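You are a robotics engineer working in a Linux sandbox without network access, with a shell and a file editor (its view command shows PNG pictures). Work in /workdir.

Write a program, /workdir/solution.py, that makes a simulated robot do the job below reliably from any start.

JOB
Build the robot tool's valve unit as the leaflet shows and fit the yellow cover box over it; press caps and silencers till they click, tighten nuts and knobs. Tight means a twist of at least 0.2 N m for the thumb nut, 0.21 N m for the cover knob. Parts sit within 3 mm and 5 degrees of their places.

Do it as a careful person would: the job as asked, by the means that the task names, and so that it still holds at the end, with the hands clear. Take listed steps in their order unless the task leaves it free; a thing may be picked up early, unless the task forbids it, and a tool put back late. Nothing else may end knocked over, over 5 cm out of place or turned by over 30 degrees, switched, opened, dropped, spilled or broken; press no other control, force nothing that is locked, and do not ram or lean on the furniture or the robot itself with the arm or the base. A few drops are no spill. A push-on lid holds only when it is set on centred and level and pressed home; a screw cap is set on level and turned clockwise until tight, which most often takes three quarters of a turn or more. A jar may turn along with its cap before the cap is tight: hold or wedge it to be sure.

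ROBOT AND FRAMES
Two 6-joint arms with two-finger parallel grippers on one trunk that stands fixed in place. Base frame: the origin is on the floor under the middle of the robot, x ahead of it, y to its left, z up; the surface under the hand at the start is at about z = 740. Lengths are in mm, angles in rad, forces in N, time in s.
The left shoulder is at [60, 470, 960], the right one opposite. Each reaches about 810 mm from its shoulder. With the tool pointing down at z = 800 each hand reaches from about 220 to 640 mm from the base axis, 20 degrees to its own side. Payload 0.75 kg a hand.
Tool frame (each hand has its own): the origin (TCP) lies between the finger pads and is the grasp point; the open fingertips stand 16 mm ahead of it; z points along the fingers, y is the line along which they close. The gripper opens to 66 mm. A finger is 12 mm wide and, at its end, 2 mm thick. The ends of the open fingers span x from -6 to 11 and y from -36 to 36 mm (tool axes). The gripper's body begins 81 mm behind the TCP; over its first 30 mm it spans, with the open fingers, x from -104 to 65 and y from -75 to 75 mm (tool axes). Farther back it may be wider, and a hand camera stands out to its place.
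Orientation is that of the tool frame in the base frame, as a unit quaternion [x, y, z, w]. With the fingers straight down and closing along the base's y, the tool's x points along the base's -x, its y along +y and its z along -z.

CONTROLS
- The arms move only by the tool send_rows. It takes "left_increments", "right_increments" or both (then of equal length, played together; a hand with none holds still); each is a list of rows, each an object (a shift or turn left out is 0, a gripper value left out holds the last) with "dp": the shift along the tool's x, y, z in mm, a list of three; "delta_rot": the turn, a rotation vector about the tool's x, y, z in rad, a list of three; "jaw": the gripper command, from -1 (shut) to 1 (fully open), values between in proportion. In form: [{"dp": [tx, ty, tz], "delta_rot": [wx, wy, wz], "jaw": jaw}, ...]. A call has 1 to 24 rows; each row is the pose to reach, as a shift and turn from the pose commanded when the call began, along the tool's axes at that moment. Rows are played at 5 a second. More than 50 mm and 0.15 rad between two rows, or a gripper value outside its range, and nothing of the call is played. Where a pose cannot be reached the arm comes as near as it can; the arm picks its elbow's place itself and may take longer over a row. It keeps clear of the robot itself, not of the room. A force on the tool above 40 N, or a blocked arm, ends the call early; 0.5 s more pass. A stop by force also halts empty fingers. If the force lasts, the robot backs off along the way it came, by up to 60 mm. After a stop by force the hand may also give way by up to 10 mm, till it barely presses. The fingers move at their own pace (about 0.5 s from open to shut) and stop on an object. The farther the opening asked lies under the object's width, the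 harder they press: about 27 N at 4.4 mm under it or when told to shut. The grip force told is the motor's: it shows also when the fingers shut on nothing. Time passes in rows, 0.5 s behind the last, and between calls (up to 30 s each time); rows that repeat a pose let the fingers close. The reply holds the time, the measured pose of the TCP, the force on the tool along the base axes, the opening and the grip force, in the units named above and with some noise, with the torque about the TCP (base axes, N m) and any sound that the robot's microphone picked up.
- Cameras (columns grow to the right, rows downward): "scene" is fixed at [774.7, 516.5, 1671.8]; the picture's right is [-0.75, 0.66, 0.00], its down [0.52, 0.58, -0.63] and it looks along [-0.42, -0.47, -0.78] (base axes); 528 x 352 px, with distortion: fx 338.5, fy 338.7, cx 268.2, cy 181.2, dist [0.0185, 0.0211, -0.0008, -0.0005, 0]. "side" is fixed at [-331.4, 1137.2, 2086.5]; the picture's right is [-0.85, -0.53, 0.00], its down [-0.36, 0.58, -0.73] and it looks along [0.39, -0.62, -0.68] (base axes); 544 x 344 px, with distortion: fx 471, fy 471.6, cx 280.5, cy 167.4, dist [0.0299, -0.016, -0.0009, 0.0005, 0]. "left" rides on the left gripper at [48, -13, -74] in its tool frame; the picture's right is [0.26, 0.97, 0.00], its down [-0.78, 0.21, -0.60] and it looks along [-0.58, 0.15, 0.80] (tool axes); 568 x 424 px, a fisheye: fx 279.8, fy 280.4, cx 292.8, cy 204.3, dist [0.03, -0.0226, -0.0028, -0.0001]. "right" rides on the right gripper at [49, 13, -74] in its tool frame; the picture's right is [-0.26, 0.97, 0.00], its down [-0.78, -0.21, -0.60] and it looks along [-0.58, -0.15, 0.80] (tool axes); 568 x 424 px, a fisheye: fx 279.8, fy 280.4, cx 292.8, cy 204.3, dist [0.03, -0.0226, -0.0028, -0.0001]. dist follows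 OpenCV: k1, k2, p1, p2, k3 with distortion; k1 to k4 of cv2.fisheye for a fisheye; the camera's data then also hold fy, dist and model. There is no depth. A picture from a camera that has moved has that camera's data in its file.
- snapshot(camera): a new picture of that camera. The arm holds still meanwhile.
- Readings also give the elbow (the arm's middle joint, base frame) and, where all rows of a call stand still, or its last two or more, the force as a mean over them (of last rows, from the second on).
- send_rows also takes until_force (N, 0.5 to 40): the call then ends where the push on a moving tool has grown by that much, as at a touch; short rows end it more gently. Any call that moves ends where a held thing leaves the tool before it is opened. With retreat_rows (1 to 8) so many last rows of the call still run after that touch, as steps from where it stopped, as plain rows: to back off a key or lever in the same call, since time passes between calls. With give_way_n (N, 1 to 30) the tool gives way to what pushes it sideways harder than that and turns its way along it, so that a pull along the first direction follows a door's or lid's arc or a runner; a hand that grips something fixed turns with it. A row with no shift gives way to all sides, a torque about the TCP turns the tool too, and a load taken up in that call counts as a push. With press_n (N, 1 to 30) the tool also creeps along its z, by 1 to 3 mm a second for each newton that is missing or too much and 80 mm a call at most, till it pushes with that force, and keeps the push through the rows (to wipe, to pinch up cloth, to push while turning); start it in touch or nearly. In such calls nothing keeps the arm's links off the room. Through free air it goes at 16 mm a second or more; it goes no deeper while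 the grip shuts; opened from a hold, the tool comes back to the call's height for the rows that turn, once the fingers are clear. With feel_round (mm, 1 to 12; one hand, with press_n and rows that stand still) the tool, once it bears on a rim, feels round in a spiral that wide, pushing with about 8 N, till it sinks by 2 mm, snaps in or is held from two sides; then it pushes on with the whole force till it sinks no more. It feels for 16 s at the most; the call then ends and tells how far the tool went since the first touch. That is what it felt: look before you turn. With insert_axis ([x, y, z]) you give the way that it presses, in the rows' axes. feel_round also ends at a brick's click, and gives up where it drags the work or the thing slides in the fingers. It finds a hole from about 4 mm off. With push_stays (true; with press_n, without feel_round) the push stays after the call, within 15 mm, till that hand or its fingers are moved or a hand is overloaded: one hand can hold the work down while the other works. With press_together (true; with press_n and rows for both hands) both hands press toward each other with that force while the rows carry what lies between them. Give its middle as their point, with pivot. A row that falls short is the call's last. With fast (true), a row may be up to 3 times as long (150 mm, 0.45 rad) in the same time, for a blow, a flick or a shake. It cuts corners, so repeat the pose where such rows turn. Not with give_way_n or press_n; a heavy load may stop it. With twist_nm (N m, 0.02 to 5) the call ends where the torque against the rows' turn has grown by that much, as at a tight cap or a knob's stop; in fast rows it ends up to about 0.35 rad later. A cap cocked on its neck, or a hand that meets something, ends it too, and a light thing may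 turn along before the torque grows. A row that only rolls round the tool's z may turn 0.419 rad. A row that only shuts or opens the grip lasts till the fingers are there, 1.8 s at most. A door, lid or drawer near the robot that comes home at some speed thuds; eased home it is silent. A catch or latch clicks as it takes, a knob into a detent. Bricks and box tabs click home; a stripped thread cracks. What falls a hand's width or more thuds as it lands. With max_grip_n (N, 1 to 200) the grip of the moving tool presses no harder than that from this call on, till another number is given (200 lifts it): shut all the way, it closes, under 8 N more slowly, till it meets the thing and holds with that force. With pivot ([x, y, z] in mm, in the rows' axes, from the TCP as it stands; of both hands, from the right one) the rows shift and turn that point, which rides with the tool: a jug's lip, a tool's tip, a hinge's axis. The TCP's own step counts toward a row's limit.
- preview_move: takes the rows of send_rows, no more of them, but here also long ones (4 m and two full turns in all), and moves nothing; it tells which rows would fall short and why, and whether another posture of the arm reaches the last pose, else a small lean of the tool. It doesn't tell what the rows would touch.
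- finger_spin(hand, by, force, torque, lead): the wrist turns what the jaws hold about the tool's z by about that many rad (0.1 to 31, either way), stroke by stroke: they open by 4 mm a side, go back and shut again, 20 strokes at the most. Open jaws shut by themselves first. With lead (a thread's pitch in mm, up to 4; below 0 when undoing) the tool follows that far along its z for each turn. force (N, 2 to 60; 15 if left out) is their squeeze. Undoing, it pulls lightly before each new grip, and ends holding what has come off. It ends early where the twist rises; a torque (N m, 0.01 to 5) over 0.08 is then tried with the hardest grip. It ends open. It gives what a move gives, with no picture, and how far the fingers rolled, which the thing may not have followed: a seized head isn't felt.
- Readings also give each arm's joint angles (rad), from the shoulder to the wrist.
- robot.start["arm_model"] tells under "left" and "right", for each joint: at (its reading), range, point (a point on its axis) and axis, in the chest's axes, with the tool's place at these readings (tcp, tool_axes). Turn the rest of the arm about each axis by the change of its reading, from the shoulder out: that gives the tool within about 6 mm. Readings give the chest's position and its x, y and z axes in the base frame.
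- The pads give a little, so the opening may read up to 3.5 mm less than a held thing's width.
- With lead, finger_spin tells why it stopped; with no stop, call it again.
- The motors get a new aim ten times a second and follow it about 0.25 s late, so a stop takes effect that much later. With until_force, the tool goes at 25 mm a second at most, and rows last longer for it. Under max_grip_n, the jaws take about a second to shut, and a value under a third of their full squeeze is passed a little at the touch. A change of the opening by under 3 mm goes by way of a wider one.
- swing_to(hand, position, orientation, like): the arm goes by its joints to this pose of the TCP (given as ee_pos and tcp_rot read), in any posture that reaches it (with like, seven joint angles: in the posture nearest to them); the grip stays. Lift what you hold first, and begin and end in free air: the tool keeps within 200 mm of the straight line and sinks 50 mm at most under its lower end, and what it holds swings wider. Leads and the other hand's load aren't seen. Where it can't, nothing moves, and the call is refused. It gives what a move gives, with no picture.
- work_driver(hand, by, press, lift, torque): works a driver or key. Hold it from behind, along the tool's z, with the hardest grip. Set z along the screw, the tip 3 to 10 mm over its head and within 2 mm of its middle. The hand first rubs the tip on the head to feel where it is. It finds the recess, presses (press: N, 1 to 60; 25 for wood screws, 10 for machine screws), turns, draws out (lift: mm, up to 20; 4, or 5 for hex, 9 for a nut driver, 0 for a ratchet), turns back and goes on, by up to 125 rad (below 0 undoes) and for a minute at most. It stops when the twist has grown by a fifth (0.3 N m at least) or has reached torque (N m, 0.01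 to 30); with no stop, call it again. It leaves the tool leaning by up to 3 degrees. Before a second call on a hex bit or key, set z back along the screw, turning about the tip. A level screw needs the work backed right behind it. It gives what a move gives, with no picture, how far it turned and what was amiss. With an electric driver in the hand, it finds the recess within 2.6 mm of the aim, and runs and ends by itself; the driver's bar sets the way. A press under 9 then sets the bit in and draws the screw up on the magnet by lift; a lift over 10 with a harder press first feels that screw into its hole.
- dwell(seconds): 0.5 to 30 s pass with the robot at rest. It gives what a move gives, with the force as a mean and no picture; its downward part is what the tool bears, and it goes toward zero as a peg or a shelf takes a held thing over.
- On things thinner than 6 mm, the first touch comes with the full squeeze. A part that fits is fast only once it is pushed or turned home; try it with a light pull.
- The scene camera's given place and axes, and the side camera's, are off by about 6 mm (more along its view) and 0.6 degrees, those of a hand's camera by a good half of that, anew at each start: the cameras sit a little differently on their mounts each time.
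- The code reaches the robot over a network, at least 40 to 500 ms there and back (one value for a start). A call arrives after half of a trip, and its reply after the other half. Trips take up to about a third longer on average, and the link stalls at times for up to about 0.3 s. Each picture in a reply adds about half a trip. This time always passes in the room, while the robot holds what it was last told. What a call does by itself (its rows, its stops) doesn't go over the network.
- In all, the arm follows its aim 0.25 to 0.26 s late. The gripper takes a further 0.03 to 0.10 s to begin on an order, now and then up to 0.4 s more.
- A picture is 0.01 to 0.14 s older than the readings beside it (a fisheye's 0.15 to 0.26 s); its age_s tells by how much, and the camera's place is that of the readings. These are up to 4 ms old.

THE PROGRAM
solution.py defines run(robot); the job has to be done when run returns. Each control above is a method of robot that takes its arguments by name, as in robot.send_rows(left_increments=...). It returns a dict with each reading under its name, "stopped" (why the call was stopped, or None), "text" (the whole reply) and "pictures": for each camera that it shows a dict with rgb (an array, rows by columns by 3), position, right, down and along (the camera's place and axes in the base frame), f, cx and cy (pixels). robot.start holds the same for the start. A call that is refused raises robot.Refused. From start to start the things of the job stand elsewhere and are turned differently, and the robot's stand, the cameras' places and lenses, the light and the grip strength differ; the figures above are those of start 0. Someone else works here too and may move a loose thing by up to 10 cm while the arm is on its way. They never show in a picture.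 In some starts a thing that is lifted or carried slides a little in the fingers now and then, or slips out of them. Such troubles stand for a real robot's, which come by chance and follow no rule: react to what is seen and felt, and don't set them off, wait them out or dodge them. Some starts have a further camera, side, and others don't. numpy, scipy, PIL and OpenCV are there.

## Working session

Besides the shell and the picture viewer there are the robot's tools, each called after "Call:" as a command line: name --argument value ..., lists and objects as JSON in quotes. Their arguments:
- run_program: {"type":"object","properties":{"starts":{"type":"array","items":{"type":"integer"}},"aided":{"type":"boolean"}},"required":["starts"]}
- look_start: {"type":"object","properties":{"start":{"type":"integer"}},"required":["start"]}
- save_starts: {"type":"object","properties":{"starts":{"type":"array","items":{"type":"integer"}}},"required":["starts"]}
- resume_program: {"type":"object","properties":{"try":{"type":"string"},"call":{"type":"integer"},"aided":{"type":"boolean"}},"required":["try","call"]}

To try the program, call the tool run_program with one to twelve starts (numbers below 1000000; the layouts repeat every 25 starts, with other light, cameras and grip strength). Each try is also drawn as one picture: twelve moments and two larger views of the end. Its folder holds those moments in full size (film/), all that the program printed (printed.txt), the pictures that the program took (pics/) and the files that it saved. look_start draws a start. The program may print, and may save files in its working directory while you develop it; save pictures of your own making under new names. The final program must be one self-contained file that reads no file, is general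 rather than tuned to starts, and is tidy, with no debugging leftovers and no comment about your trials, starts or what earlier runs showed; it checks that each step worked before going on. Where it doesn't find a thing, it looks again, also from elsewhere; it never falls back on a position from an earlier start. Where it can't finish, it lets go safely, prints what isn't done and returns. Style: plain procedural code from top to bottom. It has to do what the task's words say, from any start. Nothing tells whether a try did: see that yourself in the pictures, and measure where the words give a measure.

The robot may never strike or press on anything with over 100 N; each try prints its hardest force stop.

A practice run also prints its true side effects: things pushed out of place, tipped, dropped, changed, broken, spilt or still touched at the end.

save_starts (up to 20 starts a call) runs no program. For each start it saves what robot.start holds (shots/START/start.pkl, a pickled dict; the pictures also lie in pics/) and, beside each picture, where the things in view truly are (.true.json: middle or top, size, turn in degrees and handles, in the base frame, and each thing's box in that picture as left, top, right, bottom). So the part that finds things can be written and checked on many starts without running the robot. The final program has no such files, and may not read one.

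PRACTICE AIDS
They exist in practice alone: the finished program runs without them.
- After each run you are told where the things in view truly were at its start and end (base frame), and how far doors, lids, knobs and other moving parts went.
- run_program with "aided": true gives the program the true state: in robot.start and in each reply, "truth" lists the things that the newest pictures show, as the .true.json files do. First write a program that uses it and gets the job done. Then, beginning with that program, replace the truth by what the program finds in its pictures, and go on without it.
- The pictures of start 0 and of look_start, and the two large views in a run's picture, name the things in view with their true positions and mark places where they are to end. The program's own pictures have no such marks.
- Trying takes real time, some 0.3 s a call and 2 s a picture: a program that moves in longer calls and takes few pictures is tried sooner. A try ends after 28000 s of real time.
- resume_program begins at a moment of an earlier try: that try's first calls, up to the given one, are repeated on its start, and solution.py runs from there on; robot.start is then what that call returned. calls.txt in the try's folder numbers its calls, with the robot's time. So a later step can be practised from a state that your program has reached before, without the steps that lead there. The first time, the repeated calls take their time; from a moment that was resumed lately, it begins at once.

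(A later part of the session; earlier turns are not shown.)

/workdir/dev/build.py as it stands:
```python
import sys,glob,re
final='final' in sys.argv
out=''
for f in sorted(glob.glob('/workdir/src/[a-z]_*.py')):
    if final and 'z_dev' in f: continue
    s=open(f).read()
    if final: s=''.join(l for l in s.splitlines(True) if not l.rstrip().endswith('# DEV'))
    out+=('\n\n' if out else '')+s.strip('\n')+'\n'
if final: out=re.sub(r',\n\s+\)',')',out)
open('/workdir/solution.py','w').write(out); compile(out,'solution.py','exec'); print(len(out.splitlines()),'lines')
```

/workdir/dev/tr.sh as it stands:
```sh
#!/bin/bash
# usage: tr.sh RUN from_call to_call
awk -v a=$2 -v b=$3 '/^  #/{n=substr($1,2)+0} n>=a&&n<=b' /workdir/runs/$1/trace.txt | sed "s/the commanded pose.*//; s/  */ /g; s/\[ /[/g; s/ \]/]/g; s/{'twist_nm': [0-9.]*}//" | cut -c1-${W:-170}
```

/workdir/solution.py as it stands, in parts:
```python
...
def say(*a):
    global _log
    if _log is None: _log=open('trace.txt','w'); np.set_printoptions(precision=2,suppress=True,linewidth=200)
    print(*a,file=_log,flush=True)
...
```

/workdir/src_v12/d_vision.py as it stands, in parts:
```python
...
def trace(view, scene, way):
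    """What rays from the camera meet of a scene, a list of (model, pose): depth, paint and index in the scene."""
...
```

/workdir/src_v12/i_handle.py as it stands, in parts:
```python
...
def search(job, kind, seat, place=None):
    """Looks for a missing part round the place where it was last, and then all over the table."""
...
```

```bash
cd /workdir; W=190 dev/tr.sh 042_start782 163 222 | grep -v "support\| best\|genexpr" | head -110
```

```text
 #163 picture 39 right
 fixture 0.75 489 [0.25 -0.58 1.32 0.04 0.1 -0.07] [0.22 0.22 0.19 0.07 0.07 0.05]
 fit blanking block 0.78 72 [0.45 -0.64 1.12 -0.23 -0.92 -0.43] [0.4 0.24 0.65 0.87 1.81 0.72]
CHECKPOINT 163 cpu 21 real 252
== plan clamp bar right cost 5.2 final w 18 tilt 24>24 [249. 141. 752.] [366. -151. 816.] 34.0 28.0 stroke 0
 #164 t=282 r 19 pick/travel [270. 108.6 847.1] off [-0.9 1.4 3.1] 0.5 deg F [1. 3. 4.] Tz 0.12 w 63.8 g 0.0 
 #165 picture 40 right
 fit clamp bar 0.94 78 [0.78 -1.27 -0.12 -0.02 -0.02 0.06] [0.9 1.58 1.07 0.39 0.4 0.15]
 fit clamp bar 0.94 78 [0.78 -1.27 -0.12 -0.02 -0.02 0.06] [0.9 1.58 1.07 0.39 0.4 0.15]
 #166 t=285 r 12 pick/come_down [251.9 135.8 791.1] off [1.5 -2.4 -0.] 0.4 deg F [-2. -6. 4.] Tz 0.14 w 33.5 g 0.0 
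 #167 t=286 r 4 pick/come_down [252.6 138.1 792.2] off [2.2 -0.1 1.] 0.4 deg F [-1. -4. 4.] Tz 0.09 w 33.5 g 0.1 
 #168 t=288 r 4 pick/come_down [252.9 138.2 791.7] off [2.5 -0. 0.5] 0.4 deg F [0. 2. 4.] Tz 0.1 w 33.5 g 0.1 
 #169 t=289 r 4 pick/come_down [252.2 138.3 790.9] off [1.8 0.1 -0.3] 0.2 deg F [-1. -5. 2.] Tz -0.02 w 33.5 g 0.0 
 #170 t=290 r 4 pick/come_down [251.3 136.6 788.6] off [0.9 -1.6 -2.5] 0.4 deg F [-6. -14. 3.] Tz -0.04 w 33.5 g 0.0 
 #171 t=291 r 3 make_move/pick [251.3 139.3 772.1] off [0.9 1.1 2.] 0.4 deg F [2. 1. 5.] Tz 0.13 w 33.5 g 0.1 
 #172 t=292 r 1 make_move/pick [248. 134.3 764.3] off [-2.4 -4. -5.8] 1.0 deg F [-9. -20. 3.] Tz -0.05 w 33.5 g 0.0 
 #173 t=293 r 1 ke_move/pick/set_fingers [248.5 135.6 766.2] off [-1.9 -2.6 -4.] 0.9 deg F [-9. -23. 3.] Tz -0.09 w 17.2 g 33.4 
 #174 t=294 r 3 pick/rise [248.7 135.7 791.1] off [0.2 0.1 -5.] 0.5 deg F [7. 16. -9.] Tz -0.1 w 17.2 g 33.3 
 #175 t=299 r 21 put/travel [366.2 -156.4 866.1] off [0.2 -1.3 -2.3] 0.1 deg F [2. -0. 4.] Tz 0.15 w 17.2 g 33.3 
 #176 t=300 r 2 put/seat_part [366.3 -155.5 856.2] off [0.3 -0.5 0.4] 0.2 deg F [0. -1. 3.] Tz 0.13 w 17.2 g 32.7 
 #177 picture 41 right
 fit clamp bar 0.88 68 [0.43 0.55 1.21 0.2 0.22 0.4] [0.89 0.2 0.65 0.99 0.34 0.49]
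 fixture 0.74 239 [-0.23 -0.06 -1.89 -0.01 0.17 0.02] [0.33 0.37 0.42 0.16 0.11 0.12]
 #178 t=302 r 4 seat_part/come_down [364.4 -155.1 847.7] off [-1.7 0.1 1.1] 0.3 deg F [1. 0. 4.] Tz 0.18 w 17.2 g 33.1 
 #179 t=303 r 4 seat_part/come_down [365.6 -155.7 847.9] off [-0.5 -0.4 1.3] 0.3 deg F [1. 1. 3.] Tz 0.19 w 17.2 g 32.9 
 #180 t=305 r 6 push_in/lower [364.6 -156.9 836.2] off [-1.5 -1.6 -1.9] 0.4 deg F [2. 3. 3.] Tz 0.06 w 17.2 g 33.0 
 left [-1.52 -1.62 8.48]
 #181 t=306 r 4 push_in/lower [366.2 -155.2 832.5] off [0.1 0.1 4.8] 0.3 deg F [-2. -3. 18.] Tz 0.04 w 17.2 g 32.7 
 left [0.1 0.07 4.79]
 #182 t=308 r 4 put/seat_part [366.8 -155.6 855.5] off [0.2 -0.4 -1.5] 0.6 deg F [1. 2. -10.] Tz -0.17 w 17.2 g 33.2 
 #183 picture 42 right
 fit clamp bar 0.82 64 [0.39 0.62 1.06 0.27 0.86 0.32] [0.89 0.2 0.65 0.99 0.35 0.5]
 fixture 0.73 243 [0. -0.28 -0.49 0.04 0.07 0.] [0.32 0.38 0.44 0.17 0.11 0.12]
 #184 t=310 r 4 seat_part/come_down [366.2 -156.2 848.2] off [-0.4 -0.7 0.2] 0.3 deg F [1. 1. 3.] Tz 0.2 w 17.2 g 32.8 
 #185 t=311 r 5 push_in/lower [365.1 -156.9 834.8] off [-1.5 -1.4 -4.6] 0.4 deg F [0. 2. 2.] Tz -0.16 w 17.2 g 33.6 
 left [-1.51 -1.36 5.76]
 #186 t=313 r 4 push_in/lower [365.7 -155.5 832.5] off [-0.9 0. 3.5] 0.2 deg F [-0. -2. 17.] Tz 0.14 w 17.2 g 32.8 
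 left [-0.88 0.02 3.46]
 #187 t=314 r 4 put/seat_part [366.6 -155.7 855.6] off [-0.1 -0.4 -1.3] 0.2 deg F [1. 0. -11.] Tz -0.14 w 17.2 g 33.0 
 #188 picture 43 right
 fit clamp bar 0.92 71 [0.61 0.46 1.48 -0.06 1.89 0.1] [0.88 0.19 0.64 1. 0.31 0.51]
 fixture 0.76 245 [0.13 -0.29 0.33 0.05 0.06 0.07] [0.32 0.37 0.43 0.16 0.11 0.12]
 #189 t=316 r 4 seat_part/come_down [367.4 -154.4 850.5] off [-0.2 0.1 1.3] 0.3 deg F [1. 1. 3.] Tz 0.17 w 17.2 g 33.2 
 #190 t=317 r 6 push_in/lower [368.7 -152.9 847.] off [1.1 1.6 6.3] 0.7 deg F [-6. -4. 12.] Tz -0.11 w 17.2 g 33.2 
 left [1.06 1.57 16.74]
 #191 t=322 r 23 push_in/rub_in [369.1 -153.3 847.] off [1.5 1.2 2.] 0.6 deg F [-7. -7. 5.] Tz -0.18 w 17.2 g 32.6 
 left [1.51 1.22 16.74]
 #192 t=328 r 23 push_in/rub_in [366.3 -155.5 842.5] off [-1.4 -1. -2.5] 0.6 deg F [-8. -7. -0.] Tz -0.12 w 17.2 g 33.3 
 left [-1.36 -0.99 12.21]
 #193 t=329 r 5 push_in/lower [366.6 -155.2 837.5] off [-1. -0.7 7.3] 0.6 deg F [-6. -8. 23.] Tz 0.18 w 17.6 g 32.7 
 left [-1.02 -0.7 7.25]
 #194 t=330 r 3 put/seat_part [366.5 -154.6 855.9] off [0. 0.8 -1.4] 0.5 deg F [1. 0. -11.] Tz -0.17 w 17.3 g 32.8 
 #195 picture 44 right
 fit clamp bar 0.93 70 [0.54 0.36 1.29 -0.08 1.97 0.07] [0.88 0.18 0.62 0.99 0.28 0.51]
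 fixture 0.78 247 [0.18 -0.32 0. 0.04 0.06 0.06] [0.32 0.34 0.42 0.15 0.11 0.12]
 #196 t=332 r 4 seat_part/come_down [364.6 -155.5 849.6] off [-0.6 1.4 1.] 0.6 deg F [2. 1. 2.] Tz 0.18 w 17.3 g 33.0 
 #197 t=333 r 4 seat_part/come_down [365.9 -156.1 849.] off [0.7 0.8 0.4] 0.3 deg F [1. 1. 3.] Tz 0.19 w 17.3 g 32.9 
 #198 t=335 r 4 seat_part/come_down [364.4 -157.7 849.1] off [-0.8 -0.8 0.4] 0.2 deg F [1. -0. 3.] Tz 0.18 w 17.3 g 33.2 
 #199 t=336 r 4 seat_part/come_down [365.2 -157.4 849.1] off [-0. -0.5 0.4] 0.2 deg F [0. -0. 2.] Tz 0.21 w 17.3 g 32.9 
 #200 t=338 r 5 push_in/lower [363.9 -157.1 838.5] off [-1.3 -0.2 -1.6] 0.1 deg F [0. 1. 4.] Tz 0.15 w 17.3 g 32.8 
 left [-1.32 -0.21 8.79]
 #201 t=339 r 4 push_in/lower [365.8 -155.6 832.9] off [0.6 1.3 3.1] 0.5 deg F [0. -0. 12.] Tz 0.12 w 17.3 g 33.1 
 left [0.56 1.3 3.13]
 #202 t=340 r 4 put/seat_part [367.3 -156. 854.9] off [0.9 -0.5 -2.2] 0.2 deg F [1. 0. -11.] Tz -0.19 w 17.3 g 33.4 
 #203 picture 45 right
 fit clamp bar 0.93 71 [0.51 0.36 1.25 -0.07 1.93 0.08] [0.88 0.18 0.62 1. 0.29 0.51]
 fixture 0.83 248 [0.27 -0.48 -0.01 0.05 0.07 0.01] [0.31 0.33 0.43 0.15 0.11 0.11]
 #204 t=342 r 4 seat_part/come_down [366.8 -156. 849.4] off [-1. 1.1 0.8] 0.2 deg F [2. 0. 3.] Tz 0.19 w 17.3 g 32.8 
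 #205 t=343 r 4 seat_part/come_down [367.5 -157. 849.7] off [-0.3 0.1 1.1] 0.1 deg F [1. 1. 3.] Tz 0.17 w 17.3 g 33.1 
 #206 t=345 r 6 push_in/lower [369.2 -155.8 846.5] off [1.4 1.3 6.4] 0.8 deg F [-5. -6. 17.] Tz -0.02 w 17.3 g 32.8 
 left [1.42 1.32 16.76]
 #207 t=350 r 23 push_in/rub_in [366.2 -156.6 842.4] off [-1.6 0.5 -2.] 0.6 deg F [-8. -5. 1.] Tz -0.08 w 17.3 g 33.8 
 left [-1.57 0.53 12.72]
 #208 t=352 r 5 push_in/lower [366.6 -155.2 837.2] off [-1.2 1.9 7.5] 0.6 deg F [-8. -7. 21.] Tz -0.16 w 17.3 g 32.5 
 left [-1.16 1.93 7.55]
 #209 t=353 r 3 put/seat_part [366.6 -155.8 855.5] off [0.2 -0.3 -1.6] 0.3 deg F [1. 0. -10.] Tz -0.15 w 17.3 g 33.6 
 #210 picture 46 right
 fit clamp bar 0.94 75 [0.41 0.33 1.09 -0.06 2.12 0.11] [0.87 0.17 0.61 0.99 0.27 0.51]
 fixture 0.79 244 [0.13 -0.5 0.19 0.03 0.04 0.1] [0.32 0.36 0.43 0.16 0.11 0.12]
 #211 t=354 r 4 seat_part/come_down [364.4 -154. 849.6] off [-0.7 0.8 1.] 0.4 deg F [1. 0. 3.] Tz 0.2 w 17.3 g 33.0 
 #212 t=356 r 4 seat_part/come_down [364.7 -154. 849.7] off [-0.4 0.8 1.1] 0.4 deg F [2. 2. 3.] Tz 0.17 w 17.3 g 32.9 
 #213 t=358 r 6 push_in/lower [366.1 -153. 846.2] off [1. 1.8 6.2] 0.9 deg F [-2. -2. 16.] Tz 0.05 w 17.3 g 32.7 
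 left [0.97 1.8 16.55]
 #214 t=363 r 23 push_in/rub_in [364.7 -155.4 842.] off [-0.4 -0.6 -2.2] 0.3 deg F [-7. -6. -1.] Tz -0.18 w 17.3 g 33.0 
 left [-0.37 -0.63 12.32]
 #215 t=364 r 5 push_in/lower [365.9 -155. 836.9] off [0.8 -0.3 7.3] 0.6 deg F [-8. -9. 23.] Tz 0.0 w 17.3 g 32.7 
 left [0.79 -0.26 7.26]
 #216 t=365 r 3 put/rise [367.5 -155.7 868.] off [1.6 -0.7 -1.5] 0.4 deg F [2. 2. -10.] Tz -0.19 w 17.3 g 33.7 
 set aside
 SLIPPED or stuck
 #217 t=366 r 1 ove/put_back/set_fingers [367.6 -155.8 868.3] off [1.7 -0.8 -1.2] 0.3 deg F [1. 2. -10.] Tz -0.14 w 17.3 g 33.4 
 #218 t=371 r 21 put_back/travel [249.1 139.6 829.3] off [-1.3 1.4 -0.8] 0.5 deg F [1. 4. 2.] Tz 0.11 w 17.3 g 33.1 
 #219 t=374 r 12 make_move/put_back [248.1 135.4 766.8] off [-1. -4.2 -3.4] 1.1 deg F [12. 26. -6.] Tz 0.09 w 17.2 g 32.7 {'until_force': 12} stopped in row 12 (right hand): the force on the
 #220 t=375 r 1 ove/put_back/set_fingers [248. 135.2 767.] off [-1.1 -4.4 -3.2] 1.3 deg F [6. 15. -6.] Tz -0.07 w 34.6 g 0.0 
 #221 t=376 r 1 _move/let_go/set_fingers [248. 135.2 767.2] off [-1.1 -4.4 -3.] 1.3 deg F [5. 13. -4.] Tz -0.08 w 34.6 g 0.1 
 #222 t=378 r 6 let_go/rise [250. 138.7 849.7] off [1.9 3.6 22.5] 2.1 deg F [0. 3. -6.] Tz -0.08 w 34.6 g 0.1 
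 LOST clamp bar [245.49 138.08 744.41]
```

```bash
cd /workdir; python - <<'E'
import glob,re,collections,numpy as np
np.set_printoptions(precision=1,suppress=True)
def off(l): return np.array(list(map(float,re.search(r'off \[(.*?)\]',l).group(1).split())))
rows=[];fin=[]
for f in sorted(glob.glob('runs/03[6-9]*/trace.txt')+glob.glob('runs/04*/trace.txt')):
    L=open(f).read().split('\n')
    for i,l in enumerate(L):
        if l.startswith('== plan'): plan=l
        if 'ke_move/pick/set_fingers' in l:
            fin.append(off(L[i-1]))
            if ' 1 make_move/pick' in L[i-1] and 'make_move/pick' in L[i-2]:
                rows.append((np.linalg.norm(off(L[i-2])),np.linalg.norm(off(L[i-1])),off(L[i-2]),off(L[i-1]),f[5:17],plan[8:70]))
print(len(fin),len(rows),np.percentile([r[0] for r in rows],[10,50,90,99]),np.percentile([r[1] for r in rows],[10,50,90,99]))
for r in sorted(rows,key=lambda r:-r[1])[:25]: print(*r[2:])
E
```

```text
1847 581 [1.9 2.5 4.5 7.6] [0.8 1.8 3.4 6. ]
[0.3 0.5 8.6] [0.2 0.6 8.5] 037_start720 clamp bar left cost 4.4 final w 18 tilt 0>0 [239. 258. 740.] [
[0.9 1.1 2. ] [-2.4 -4.  -5.8] 042_start782 clamp bar right cost 5.2 final w 18 tilt 24>24 [249. 141. 752.
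[ 3.1 -1.2  1.3] [-0.1  1.3 -7.3] 041_start774 silencer left cost 3.9 final w 15 tilt 35>35 [590.  18. 740.] 
[1.7 0.2 0.6] [-1.3  1.4 -6.8] 038_start724 silencer left cost 3.9 final w 15 tilt 35>35 [589.  18. 740.] 
[ 0.9 -1.2 -2. ] [1.3 2.4 6.1] 036_start707 clamp bar right cost 5.2 final w 18 tilt 24>24 [249. 140. 752.
[-0.9  1.4 -2.9] [-1.6  2.4 -5.7] 038_start743 knob left cost 9.4 REGRIP w 29 tilt 30>30 [ 377. -117.  740.] 
[ 4.4 -1.8  9.6] [ 3.4 -0.8  4.7] 041_start788 knob left cost 16.9 REGRIP w 29 tilt 41>41 [648.  55. 740.] [2
[-1.2 -0.  -2. ] [-3.  -1.  -4.8] 039_start767 coil left cost 7.0 final w 26 tilt 45>45 [742. 235. 740.] [441
[-3.4 -1.6 -4.9] [-2.4 -2.4 -4.5] 042_start778 valve left cost 16.1 REGRIP w 54 tilt 15>15 [587. 242. 751.] [
[ 3.2 -2.5  4. ] [ 3.3 -2.2  4. ] 040_start759 cap left cost 4.4 final w 18 tilt 35>35 [630. 102. 740.] [450.
[0.9 2.9 1.1] [ 0.  -1.3 -5.4] 040_start761 coil right cost 4.2 final w 26 tilt 35>35 [439. 107. 740.] [ 4
[ 4.   2.1 10. ] [1.8 0.3 4.9] 040_start759 cap right cost 5.7 final w 18 tilt 30>30 [590. -33. 740.] [ 45
[-1.8  1.4 -0.4] [ 4.  -0.6  3.1] 040_start759 silencer left cost 5.6 REGRIP w 15 tilt 16>16 [623. 260. 740.]
[-3.   1.  -1.6] [ 3.2 -0.2  3.8] 040_start763 cap left cost 1.1 final w 18 tilt 8>8 [647. 415. 740.] [494. 1
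[3.2 2.6 6.3] [2.2 1.9 4. ] 038_start728 silencer right cost 4.4 final w 15 tilt 35>35 [609. -46. 740.]
[ 2.6 -3.8  7.5] [ 1.9 -2.5  3.8] 041_start776 silencer left cost 5.8 final w 15 tilt 40>40 [569.   3. 740.] 
[-0.9  1.7 -1.7] [ 1.6 -3.2  3.2] 041_start777 knob left cost 2.7 final w 29 tilt 8>8 [229. -55. 740.] [426. 
[3.7 0.3 5.4] [ 3.2 -0.4  3.5] 039_start756 blanking block left cost 19.8 REGRIP w 54 tilt 30>30 [682. 474
[5.4 2.1 8.8] [ 2.7 -0.4  3.7] 042_start784 knob right cost 13.2 REGRIP w 29 tilt 32>32 [634. -89. 740.] [
[-1.9 -1.8 -3. ] [2.9 1.7 2.9] 039_start757 valve right cost 1.0 final w 54 tilt 8>8 [ 532. -113.  740.] [
[ 1.2 -0.8 -1.5] [-1.4  1.1 -4. ] 038_start738 valve left cost 10.0 REGRIP w 8.6 tilt 24>24 [642. 142. 740.] 
[-3.6  2.2 -1.2] [ 3.9 -1.5  1.2] 038_start724 coil left cost 2.4 final w 26 tilt 24>24 [381. 365. 740.] [445
[ 2.  -0.2  2.7] [ 0.  -2.  -3.8] 037_start705 knob right cost 11.6 REGRIP w 29 tilt 35>35 [599. -20. 739.] [
[-3.  -0.9 -5.1] [ 4.  -0.8  1.3] 039_start756 silencer left cost 0.5 final w 15 tilt 0>0 [609. 359. 740.] [4
[ 2.4  0.8 -1.7] [ 1.8  3.1 -2.3] 038_start731 silencer left cost 0.4 final w 15 tilt 8>8 [290. 132. 740.] [4
```

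```bash
cd /workdir; grep -n "STOP\|stopped" runs/042_start778/trace.txt | cut -c1-250 | head -12; echo; grep -n -B8 -A8 "pulled up by 5.1" runs/042_start786/trace.txt | cut -c1-200; grep "stroke " runs/042_start786/trace.txt | grep sunk | tail -30 | cut -c1-60 | tr '\n' ';'; echo;  grep -n "out of reach" runs/042_start786/trace.txt runs/042_start787/trace.txt | cut -c1-420
```

```text
525:  #344 t=721 r  3 start_thread/is_fast [410.9 -74.5 850.3] off [ 0.   0.  -2.9] 0.2 deg F [-4. -5. -1.] Tz -0.06 w 23.5 g 20.2  stopped in row 3 (right hand): the force on the tool passed its limit at 40 N (the readings are from after the stop); 
624:  #420 t=907 r 11 screw_down/stroke [413.5 -79.3 842. ] off [ 3.4  0.8 -1.1] 45.3 deg F [-10.  -8.  -2.] Tz -0.23 w 23.2 g 22.3 {'twist_nm': 0.27} stopped in row 5 (right hand): the torque grew by the amount asked; the commanded pose is now the m
633:  #427 t=919 r  7 screw_down/stroke [413.  -78.9 843.7] off [1.1 1.2 0.6] 18.4 deg F [-10.  -7.  -2.] Tz -0.32 w 23.6 g 22.2 {'twist_nm': 0.27} stopped in row 5 (right hand): the torque grew by the amount asked; the commanded pose is now the meas
691:  #471 t=1010 l 11 screw_down/stroke [391.8  70.7 839.9] off [-16.   -7.2  -4.2] 31.6 deg F [-8. 12.  1.] Tz 0.0 w 0.0 g 16.0 {'twist_nm': 0.27} stopped in row 8 (left hand): the held thing left the tool; the commanded pose is now the measured on
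1127:  #759 t=1601 l 11 screw_down/stroke [470.9  99.4 877.1] off [ 0.9  4.  -3.6] 45.3 deg F [-1.  0. -1.] Tz -0.32 w 27.3 g 22.2 {'twist_nm': 0.27} stopped in row 6 (left hand): the torque grew by the amount asked; the commanded pose is now the mea
1137:  #767 t=1613 l  7 screw_down/stroke [470.2  93.  879.5] off [ 0.2 -2.4 -1.2] 18.7 deg F [ 6. -6.  1.] Tz -0.12 w 27.6 g 22.0 {'twist_nm': 0.27} stopped in row 6 (left hand): the torque grew by the amount asked; the commanded pose is now the mea
1283:  #868 t=1843 r 11 screw_down/stroke [469.8 -96.5 877.9] off [ 0.6 -0.7 -2.1] 2.3 deg F [-1.  1.  0.] Tz -0.03 w 27.3 g 22.1 {'twist_nm': 0.27} stopped in row 11 (right hand): the torque grew by the amount asked; the commanded pose is now the me
1290:  #873 t=1851 r  7 screw_down/stroke [470.7 -95.5 880.5] off [1.  0.6 0.8] 23.1 deg F [-13. -11.  -5.] Tz -0.32 w 27.1 g 21.2 {'twist_nm': 0.27} stopped in row 5 (right hand): the torque grew by the amount asked; the commanded pose is now the me

918-   fixture 0.83 108 [-0.7  -0.98  0.17 -0.07  0.04 -0.04] [1.08 1.13 1.5  0.25 0.27 0.11]
919-  #586 t=1137 r  4 seat_part/come_down [ 472.2 -105.5  890.8] off [-0.2 -0.2 -1.6] 0.2 deg F [4. 3. 5.] Tz -0.01 w 26.9 g 33.0   
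920-  #587 t=1138 r  4 start_thread/lower [ 472.6 -105.2  890.4] off [0.2 0.  3.5] 0.3 deg F [ 7.  6. 16.] Tz -0.01 w 26.9 g 33.3   
921-   left [0.23 0.03 7.76]
922-  #588 t=1143 r 24 start_thread/stroke [ 469.8 -104.7  890.6] off [-2.   0.2  0.3] 136.7 deg F [ 6.  6. -1.] Tz 0.0 w 26.9 g 32.9 {'twist_nm': 0.27}  
923-  #589 t=1148 r 20 start_thread/stroke [ 473.6 -104.1  889.5] off [ 1.8  0.8 -0.8] 0.3 deg F [2. 0. 5.] Tz 0.04 w 26.9 g 33.2 {'twist_nm': 0.27}  
924-   rolled 1.7 narrower 0.0 False
925-  #590 t=1149 r  3 start_thread/is_fast [ 472.8 -104.2  894.6] off [-0.8 -0.   2.1] 0.3 deg F [-21. -18. -24.] Tz -0.06 w 26.9 g 33.4   
926:   pulled up by 5.1 with 24
927-  #591 t=1150 r  1 seat_part/start_thread [ 473.1 -104.2  894.3] off [ 0.3  0.  -0.3] 0.0 deg F [-3. -2. -4.] Tz 0.01 w 26.9 g 32.5   
928-  #592 t=1151 r  1 t/screw_down/set_fingers [ 473.2 -104.2  894.5] off [ 0.4  0.  -0.2] 0.1 deg F [-2. -2. -2.] Tz 0.02 w 39.2 g 0.1   
929-  #593 t=1155 r 16 screw_down/turn_back [ 472.7 -104.9  893.5] off [0.9 0.7 1. ] 0.3 deg F [2. 1. 2.] Tz 0.02 w 39.2 g 0.0 {'fast': True}  
930-  #594 t=1156 r  4 screw_down/come_down [ 471.1 -105.1  886.2] off [-0.7  0.4 -2.3] 0.1 deg F [8. 7. 2.] Tz 0.02 w 39.2 g 0.1   
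931-  #595 t=1158 r  4 screw_down/come_down [ 472.7 -105.2  892.1] off [0.9 0.4 3.6] 0.1 deg F [3. 4. 5.] Tz -0.03 w 39.2 g 0.2   
932-  #596 t=1159 r  4 screw_down/come_down [ 471.7 -104.4  891.9] off [-0.1  1.2  3.5] 0.5 deg F [2. 1. 5.] Tz 0.06 w 39.2 g 0.1   
933-  #597 t=1160 r  4 screw_down/come_down [ 472.3 -105.8  890.8] off [ 0.5 -0.2  2.3] 0.3 deg F [2. 2. 4.] Tz -0.05 w 39.2 g 0.0   
934-  #598 t=1162 r  4 screw_down/come_down [ 470.2 -105.1  886.4] off [-1.6  0.4 -2. ] 0.3 deg F [-2. -2.  2.] Tz 0.03 w 39.2 g 0.1   
   stroke 2.20 False sunk 5.6 height 3.6;   stroke 1.20 False sunk 5.8 height 1.6;   stroke 1.20 False sunk 6.0 height 0.6;   stroke 1.20 False sunk 6.2 height 0.5;   stroke 0.98 True sunk 6.4 height 0.8;   stroke 0.23 True sunk 6.4 height 2.7;   stroke 5.24 False sunk 2.1 height 3.7;   stroke 5.24 False sunk 3.1 height 5.2;   stroke 5.24 False sunk 4.2 height 2.6;   stroke 5.24 False sunk 5.2 height 1.7;   stroke 5.24 False sunk 6.2 height 0.5;   stroke 4.52 False sunk 7.1 height 1.2;   stroke 1.20 False sunk 7.4 height 0.6;   stroke 1.20 False sunk 7.6 height 0.1;   stroke 1.20 False sunk 7.9 height -1.0;   stroke 1.20 False sunk 8.1 height -0.2;   stroke 1.20 False sunk 8.3 height -2.3;   stroke 1.20 False sunk 8.6 height 0.0;   stroke 0.87 True sunk 8.8 height -1.6;   stroke 0.11 True sunk 8.8 height 0.4;   stroke 5.50 False sunk 2.2 height 1.8;   stroke 5.50 False sunk 3.3 height 2.4;   stroke 5.50 False sunk 4.4 height 1.1;   stroke 5.50 False sunk 5.5 height 0.1;   stroke 5.50 False sunk 6.6 height -1.9;   stroke 2.95 False sunk 7.1 height -1.5;   stroke 1.20 False sunk 7.4 height -2.2;   stroke 1.20 False sunk 7.6 height -2.6;   stroke 0.22 True sunk 7.7 height -1.9;   stroke 0.00 True sunk 7.7 height 0.6;
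runs/042_start786/trace.txt:1049:  #685 t=1341 r  1 put/let_go/set_fingers [ 472.5 -105.1  882.7] off [0.7 0.5 0.8] 38.1 deg F [-3. -4. -1.] Tz 0.0 w 38.9 g 0.1   right hand out of reach, approached as far as the arm can: row 1 (row 1: the arm can't take that pose from this posture; short by 0.0 mm and 0.052 rad)
runs/042_start787/trace.txt:329:  #194 t=369 l 13 pick/come_down [230.1 369.1 805.9] off [-0.9 -0.1 15. ] 0.4 deg F [ 2. -0.  6.] Tz 0.09 w 27.0 g 0.0   left hand out of reach, approached as far as the arm can: row 12 (row 12: the arm would meet the robot's body; short by 5.0 mm and 0.0 rad)
```

```bash
cd /workdir; python dev/build.py final; python -m pyflakes solution.py 2>&1 | head; python - <<'E'
import ast,re,collections
src=open('solution.py').read(); t=ast.parse(src)
loads=collections.Counter(n.id for n in ast.walk(t) if isinstance(n,ast.Name) and isinstance(n.ctx,ast.Load))
for n in t.body:
    names=[n.name] if isinstance(n,(ast.FunctionDef,ast.ClassDef)) else [a.asname or a.name for a in n.names] if isinstance(n,(ast.Import,ast.ImportFrom)) else [x.id for x in ast.walk(n) if isinstance(x,ast.Name) and isinstance(x.ctx,ast.Store)]
    for k in names:
        if not loads[k]: print('unused global',k)
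for f in [n for n in ast.walk(t) if isinstance(n,ast.FunctionDef)]:
    ld={n.id for n in ast.walk(f) if isinstance(n,ast.Name) and isinstance(n.ctx,ast.Load)}
    st={n.id for n in ast.walk(f) if isinstance(n,ast.Name) and isinstance(n.ctx,ast.Store)}|{a.arg for a in f.args.args}
    for k in st-ld-{'_'}: print('unused local',f.name,k)
    # default parameters never passed
    for i,(a,d) in enumerate(zip(f.args.args[len(f.args.args)-len(f.args.defaults):],f.args.defaults)):
        pos=len(f.args.args)-len(f.args.defaults)+i
        calls=[c for c in ast.walk(t) if isinstance(c,ast.Call) and getattr(c.func,'id','')==f.name]
        if not any(len(c.args)>pos or any(isinstance(x,ast.Starred) for x in c.args) or any(k.arg in(a.arg,None) for k in c.keywords) for c in calls): print('default never passed',f.name,a.arg)
keys=collections.Counter(k.arg for c in ast.walk(t) if isinstance(c,ast.Call) and (getattr(c.func,'id','')=='dict' or getattr(c.func,'attr','')=='update') for k in c.keywords if k.arg)
for k in keys:
    if '"%s"'%k not in src: print('dict key never read',k)
L=src.split('\n'); print(sorted(collections.Counter(len(l)//10*10 for l in L if len(l)>110).items()))
print([w for w in ('DEV','say(','trace_','checkpoint','print(','open(','pickle','truth') if w in src])
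E
sed -n 1,180p solution.py
```

```text
2106 lines
python3.13: No module named pyflakes
unused global wrap
unused global run
dict key never read dp
dict key never read delta_rot
dict key never read jaw
[(110, 82), (120, 51), (130, 32), (140, 6), (150, 2), (160, 1)]
['print(']
"""Builds the valve unit as the leaflet shows it and fits the cover over it.

Every part is modelled as a few convex solids. The hand cameras find parts, the
fixture and the part in the hand by fitting these models to the pictures, so each
move is made relative to what is seen. Lengths are in mm, angles in rad.
"""
import contextlib
import functools
import itertools
import re

import cv2
import numpy as np
from scipy.spatial import ConvexHull
from scipy.spatial.transform import Rotation

cv2.setNumThreads(1)

TABLE_Z = 740.0
TABLE_SPAN = np.array([(-225.0, -635), (490, 635)])  # from the fixture
DEG = np.pi / 180
X, Y, Z = np.eye(3)


# ------------------------------------------------------------------ poses (4 x 4 matrices)

def pose(place=(0, 0, 0), turn=(0, 0, 0)):
    """A pose from a position and a rotation vector or matrix."""
    turn = np.asarray(turn, float)
    frame = np.eye(4)
    frame[:3, :3] = turn if turn.ndim == 2 else cv2.Rodrigues(turn)[0]
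    frame[:3, 3] = place
    return frame


def spin(axis, angle):
    return pose(turn=axis * angle)


def turns_round(count):
    return np.array([spin(Z, k * 2 * np.pi / count) for k in range(count)])


def inverse(frame):
    return pose(-frame[:3, 3] @ frame[:3, :3], frame[:3, :3].T)


def carry(frame, points):
    return np.asarray(points, float) @ frame[:3, :3].T + frame[:3, 3]


def turn_of(frame):
    return Rotation.from_matrix(frame[:3, :3]).as_rotvec()


def shifted(frame, shift):
    return pose(frame[:3, 3] + shift, frame[:3, :3])


def turned(frame, turn, pivot):
    """The pose after a turn (rotation vector) about a point."""
    return pose(pivot, turn) @ pose(-np.asarray(pivot, float)) @ frame


def gaps(frames):
    """Shifts and small turns by which poses differ from no move."""
    skew = frames[..., :3, :3] - np.swapaxes(frames[..., :3, :3], -1, -2)
    return np.concatenate([frames[..., :3, 3], skew[..., [2, 0, 1], [1, 2, 0]] / 2], -1)


def length(vector):
    return float(np.linalg.norm(vector))


def unit(vectors):
    return vectors / (np.linalg.norm(vectors, axis=-1, keepdims=True) + 1e-12)


def wrap(angle):
    return (angle + np.pi) % (2 * np.pi) - np.pi


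def angle_between(one, other):
    return float(np.arccos(np.clip(unit(one) @ unit(other), -1, 1)))


def about(axis, angles):
    """Rotation matrices about the x (0), y (1) or z (2) axis."""
    one, two = (axis + 1) % 3, (axis + 2) % 3
    turns = np.zeros(np.shape(angles) + (3, 3))
    turns[..., axis, axis] = 1
    turns[..., one, one] = turns[..., two, two] = np.cos(angles)
    turns[..., two, one] = np.sin(angles)
    turns[..., one, two] = -turns[..., two, one]
    return turns


def tool_pose(place, yaw=0.0, tilt=0.0):
    """Fingers down, turned about the vertical, then tilted towards the way the camera faces."""
    return pose(place, about(2, yaw) @ about(1, -tilt) @ np.diag([-1.0, 1, -1]))


# ------------------------------------------------------------------ models of the things

TABLE, BLACK, METAL, MIRROR, WHITE, RED, ORANGE, BRASS, GREEN, YELLOW, NAVY, BLUE, HOLE, BORE, OTHER = range(15)


def solid(corners, paint, edged=True, creased=True, mark=False):
    """A convex solid with points along its edges. A mark is only painted on, as a hole is."""
    corners = np.asarray(corners, float)
    hull = ConvexHull(corners)
    _, first, face = np.unique(np.round(hull.equations, 3) + 0.0, axis=0, return_index=True, return_inverse=True)
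    planes, face = hull.equations[first], face.ravel()
    samples = []
    for one, others in enumerate(hull.neighbors):
        for opposite, other in enumerate(others):
            if face[one] < face[other]:
                a, b = np.delete(hull.simplices[one], opposite)
                count = max(1, round(length(corners[a] - corners[b]) / 2.5))
                samples += [(a, b, face[one], face[other], (k + 0.5) / count) for k in range(count)]
    samples = np.array(samples)
    ends, faces, share = samples[:, :2].astype(int), samples[:, 2:4].astype(int), samples[:, 4:]
    way = corners[ends[:, 1]] - corners[ends[:, 0]]
    middle = (corners.min(0) + corners.max(0)) / 2
    return dict(corners=corners, planes=planes, paint=paint, edged=edged, mark=mark, middle=middle,
                radius=np.linalg.norm(corners - middle, axis=1).max(), faces=faces,
                points=corners[ends[:, 0]] + share * way, ways=unit(way),
                sharp=creased & ((planes[faces[:, 0], :3] * planes[faces[:, 1], :3]).sum(1) < 0.55))


def box(xs, ys, zs, paint, **more):
    return solid(list(itertools.product(xs, ys, zs)), paint, **more)


def rounded(xs, ys, zs, radius, paint):
    """A box with rounded upright and upper edges."""
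    ways = unit(np.array([way for way in itertools.product((0, 1), repeat=3) if any(way)]))
    corners = [np.array([x, y, zs[1]]) + np.sign([x, y, 1]) * radius * (ways - 1) for x in xs for y in ys]
    corners = np.concatenate(corners)
    return solid(np.concatenate([corners, corners * (1, 1, 0) + (0, 0, zs[0])]), paint)


def lathe(profile, paint, at=(0, 0, 0), turn=(0, 0, 0), sides=20, **more):
    """A round solid from (radius, height) pairs."""
    angles = np.arange(sides) * 2 * np.pi / sides
    grow = 2 / (1 + np.cos(np.pi / sides))
    rings = [(grow * r * np.cos(a), grow * r * np.sin(a), z) for r, z in profile for a in angles]
    return solid(carry(pose(at, turn), rings), paint, **more)


def hole(radius, at, paint=HOLE, turn=(0, 0, 0)):
    return lathe([(radius, -0.02), (radius, 0.02)], paint, at, turn, sides=12, mark=True)


def skin(model, spacing):
    """Points spread over the faces of a model, with their normals, paints and areas."""
    rows = []
    for piece in model:
        hull = ConvexHull(piece["corners"])
        a, b, c = np.moveaxis(piece["corners"][hull.simplices], 1, 0)
        areas = np.cumsum(np.linalg.norm(np.cross(b - a, c - a), axis=1) / 2)
        count = max(6, int(areas[-1] / spacing ** 2))
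        steps = (np.arange(count) + 0.5) / count * areas[-1]
        face = np.searchsorted(areas, steps)
        out = np.sqrt((areas[face] - steps) / np.diff(areas, prepend=0)[face])[:, None]
        across = (np.arange(count) * 0.618034 % 1)[:, None]
        points = a[face] + out * ((1 - across) * b[face] + across * c[face] - a[face])
        normals = hull.equations[face, :3]
        probes = points + 0.05 * normals
        bare = np.ones(count, bool)
        for other in model:
            bare &= (probes @ other["planes"][:, :3].T + other["planes"][:, 3]).max(1) > 0.4 * (other["mark"] and not piece["mark"])
        rows.append(np.c_[points, normals, np.full((count, 2), (piece["paint"], areas[-1] / count))][bare])
    rows = np.concatenate(rows)
    return dict(points=rows[:, :3], normals=rows[:, 3:6], paints=rows[:, 6].astype(int), areas=rows[:, 7])


def fingers(width):
    """The two fingers in the tool frame, at an opening."""
```

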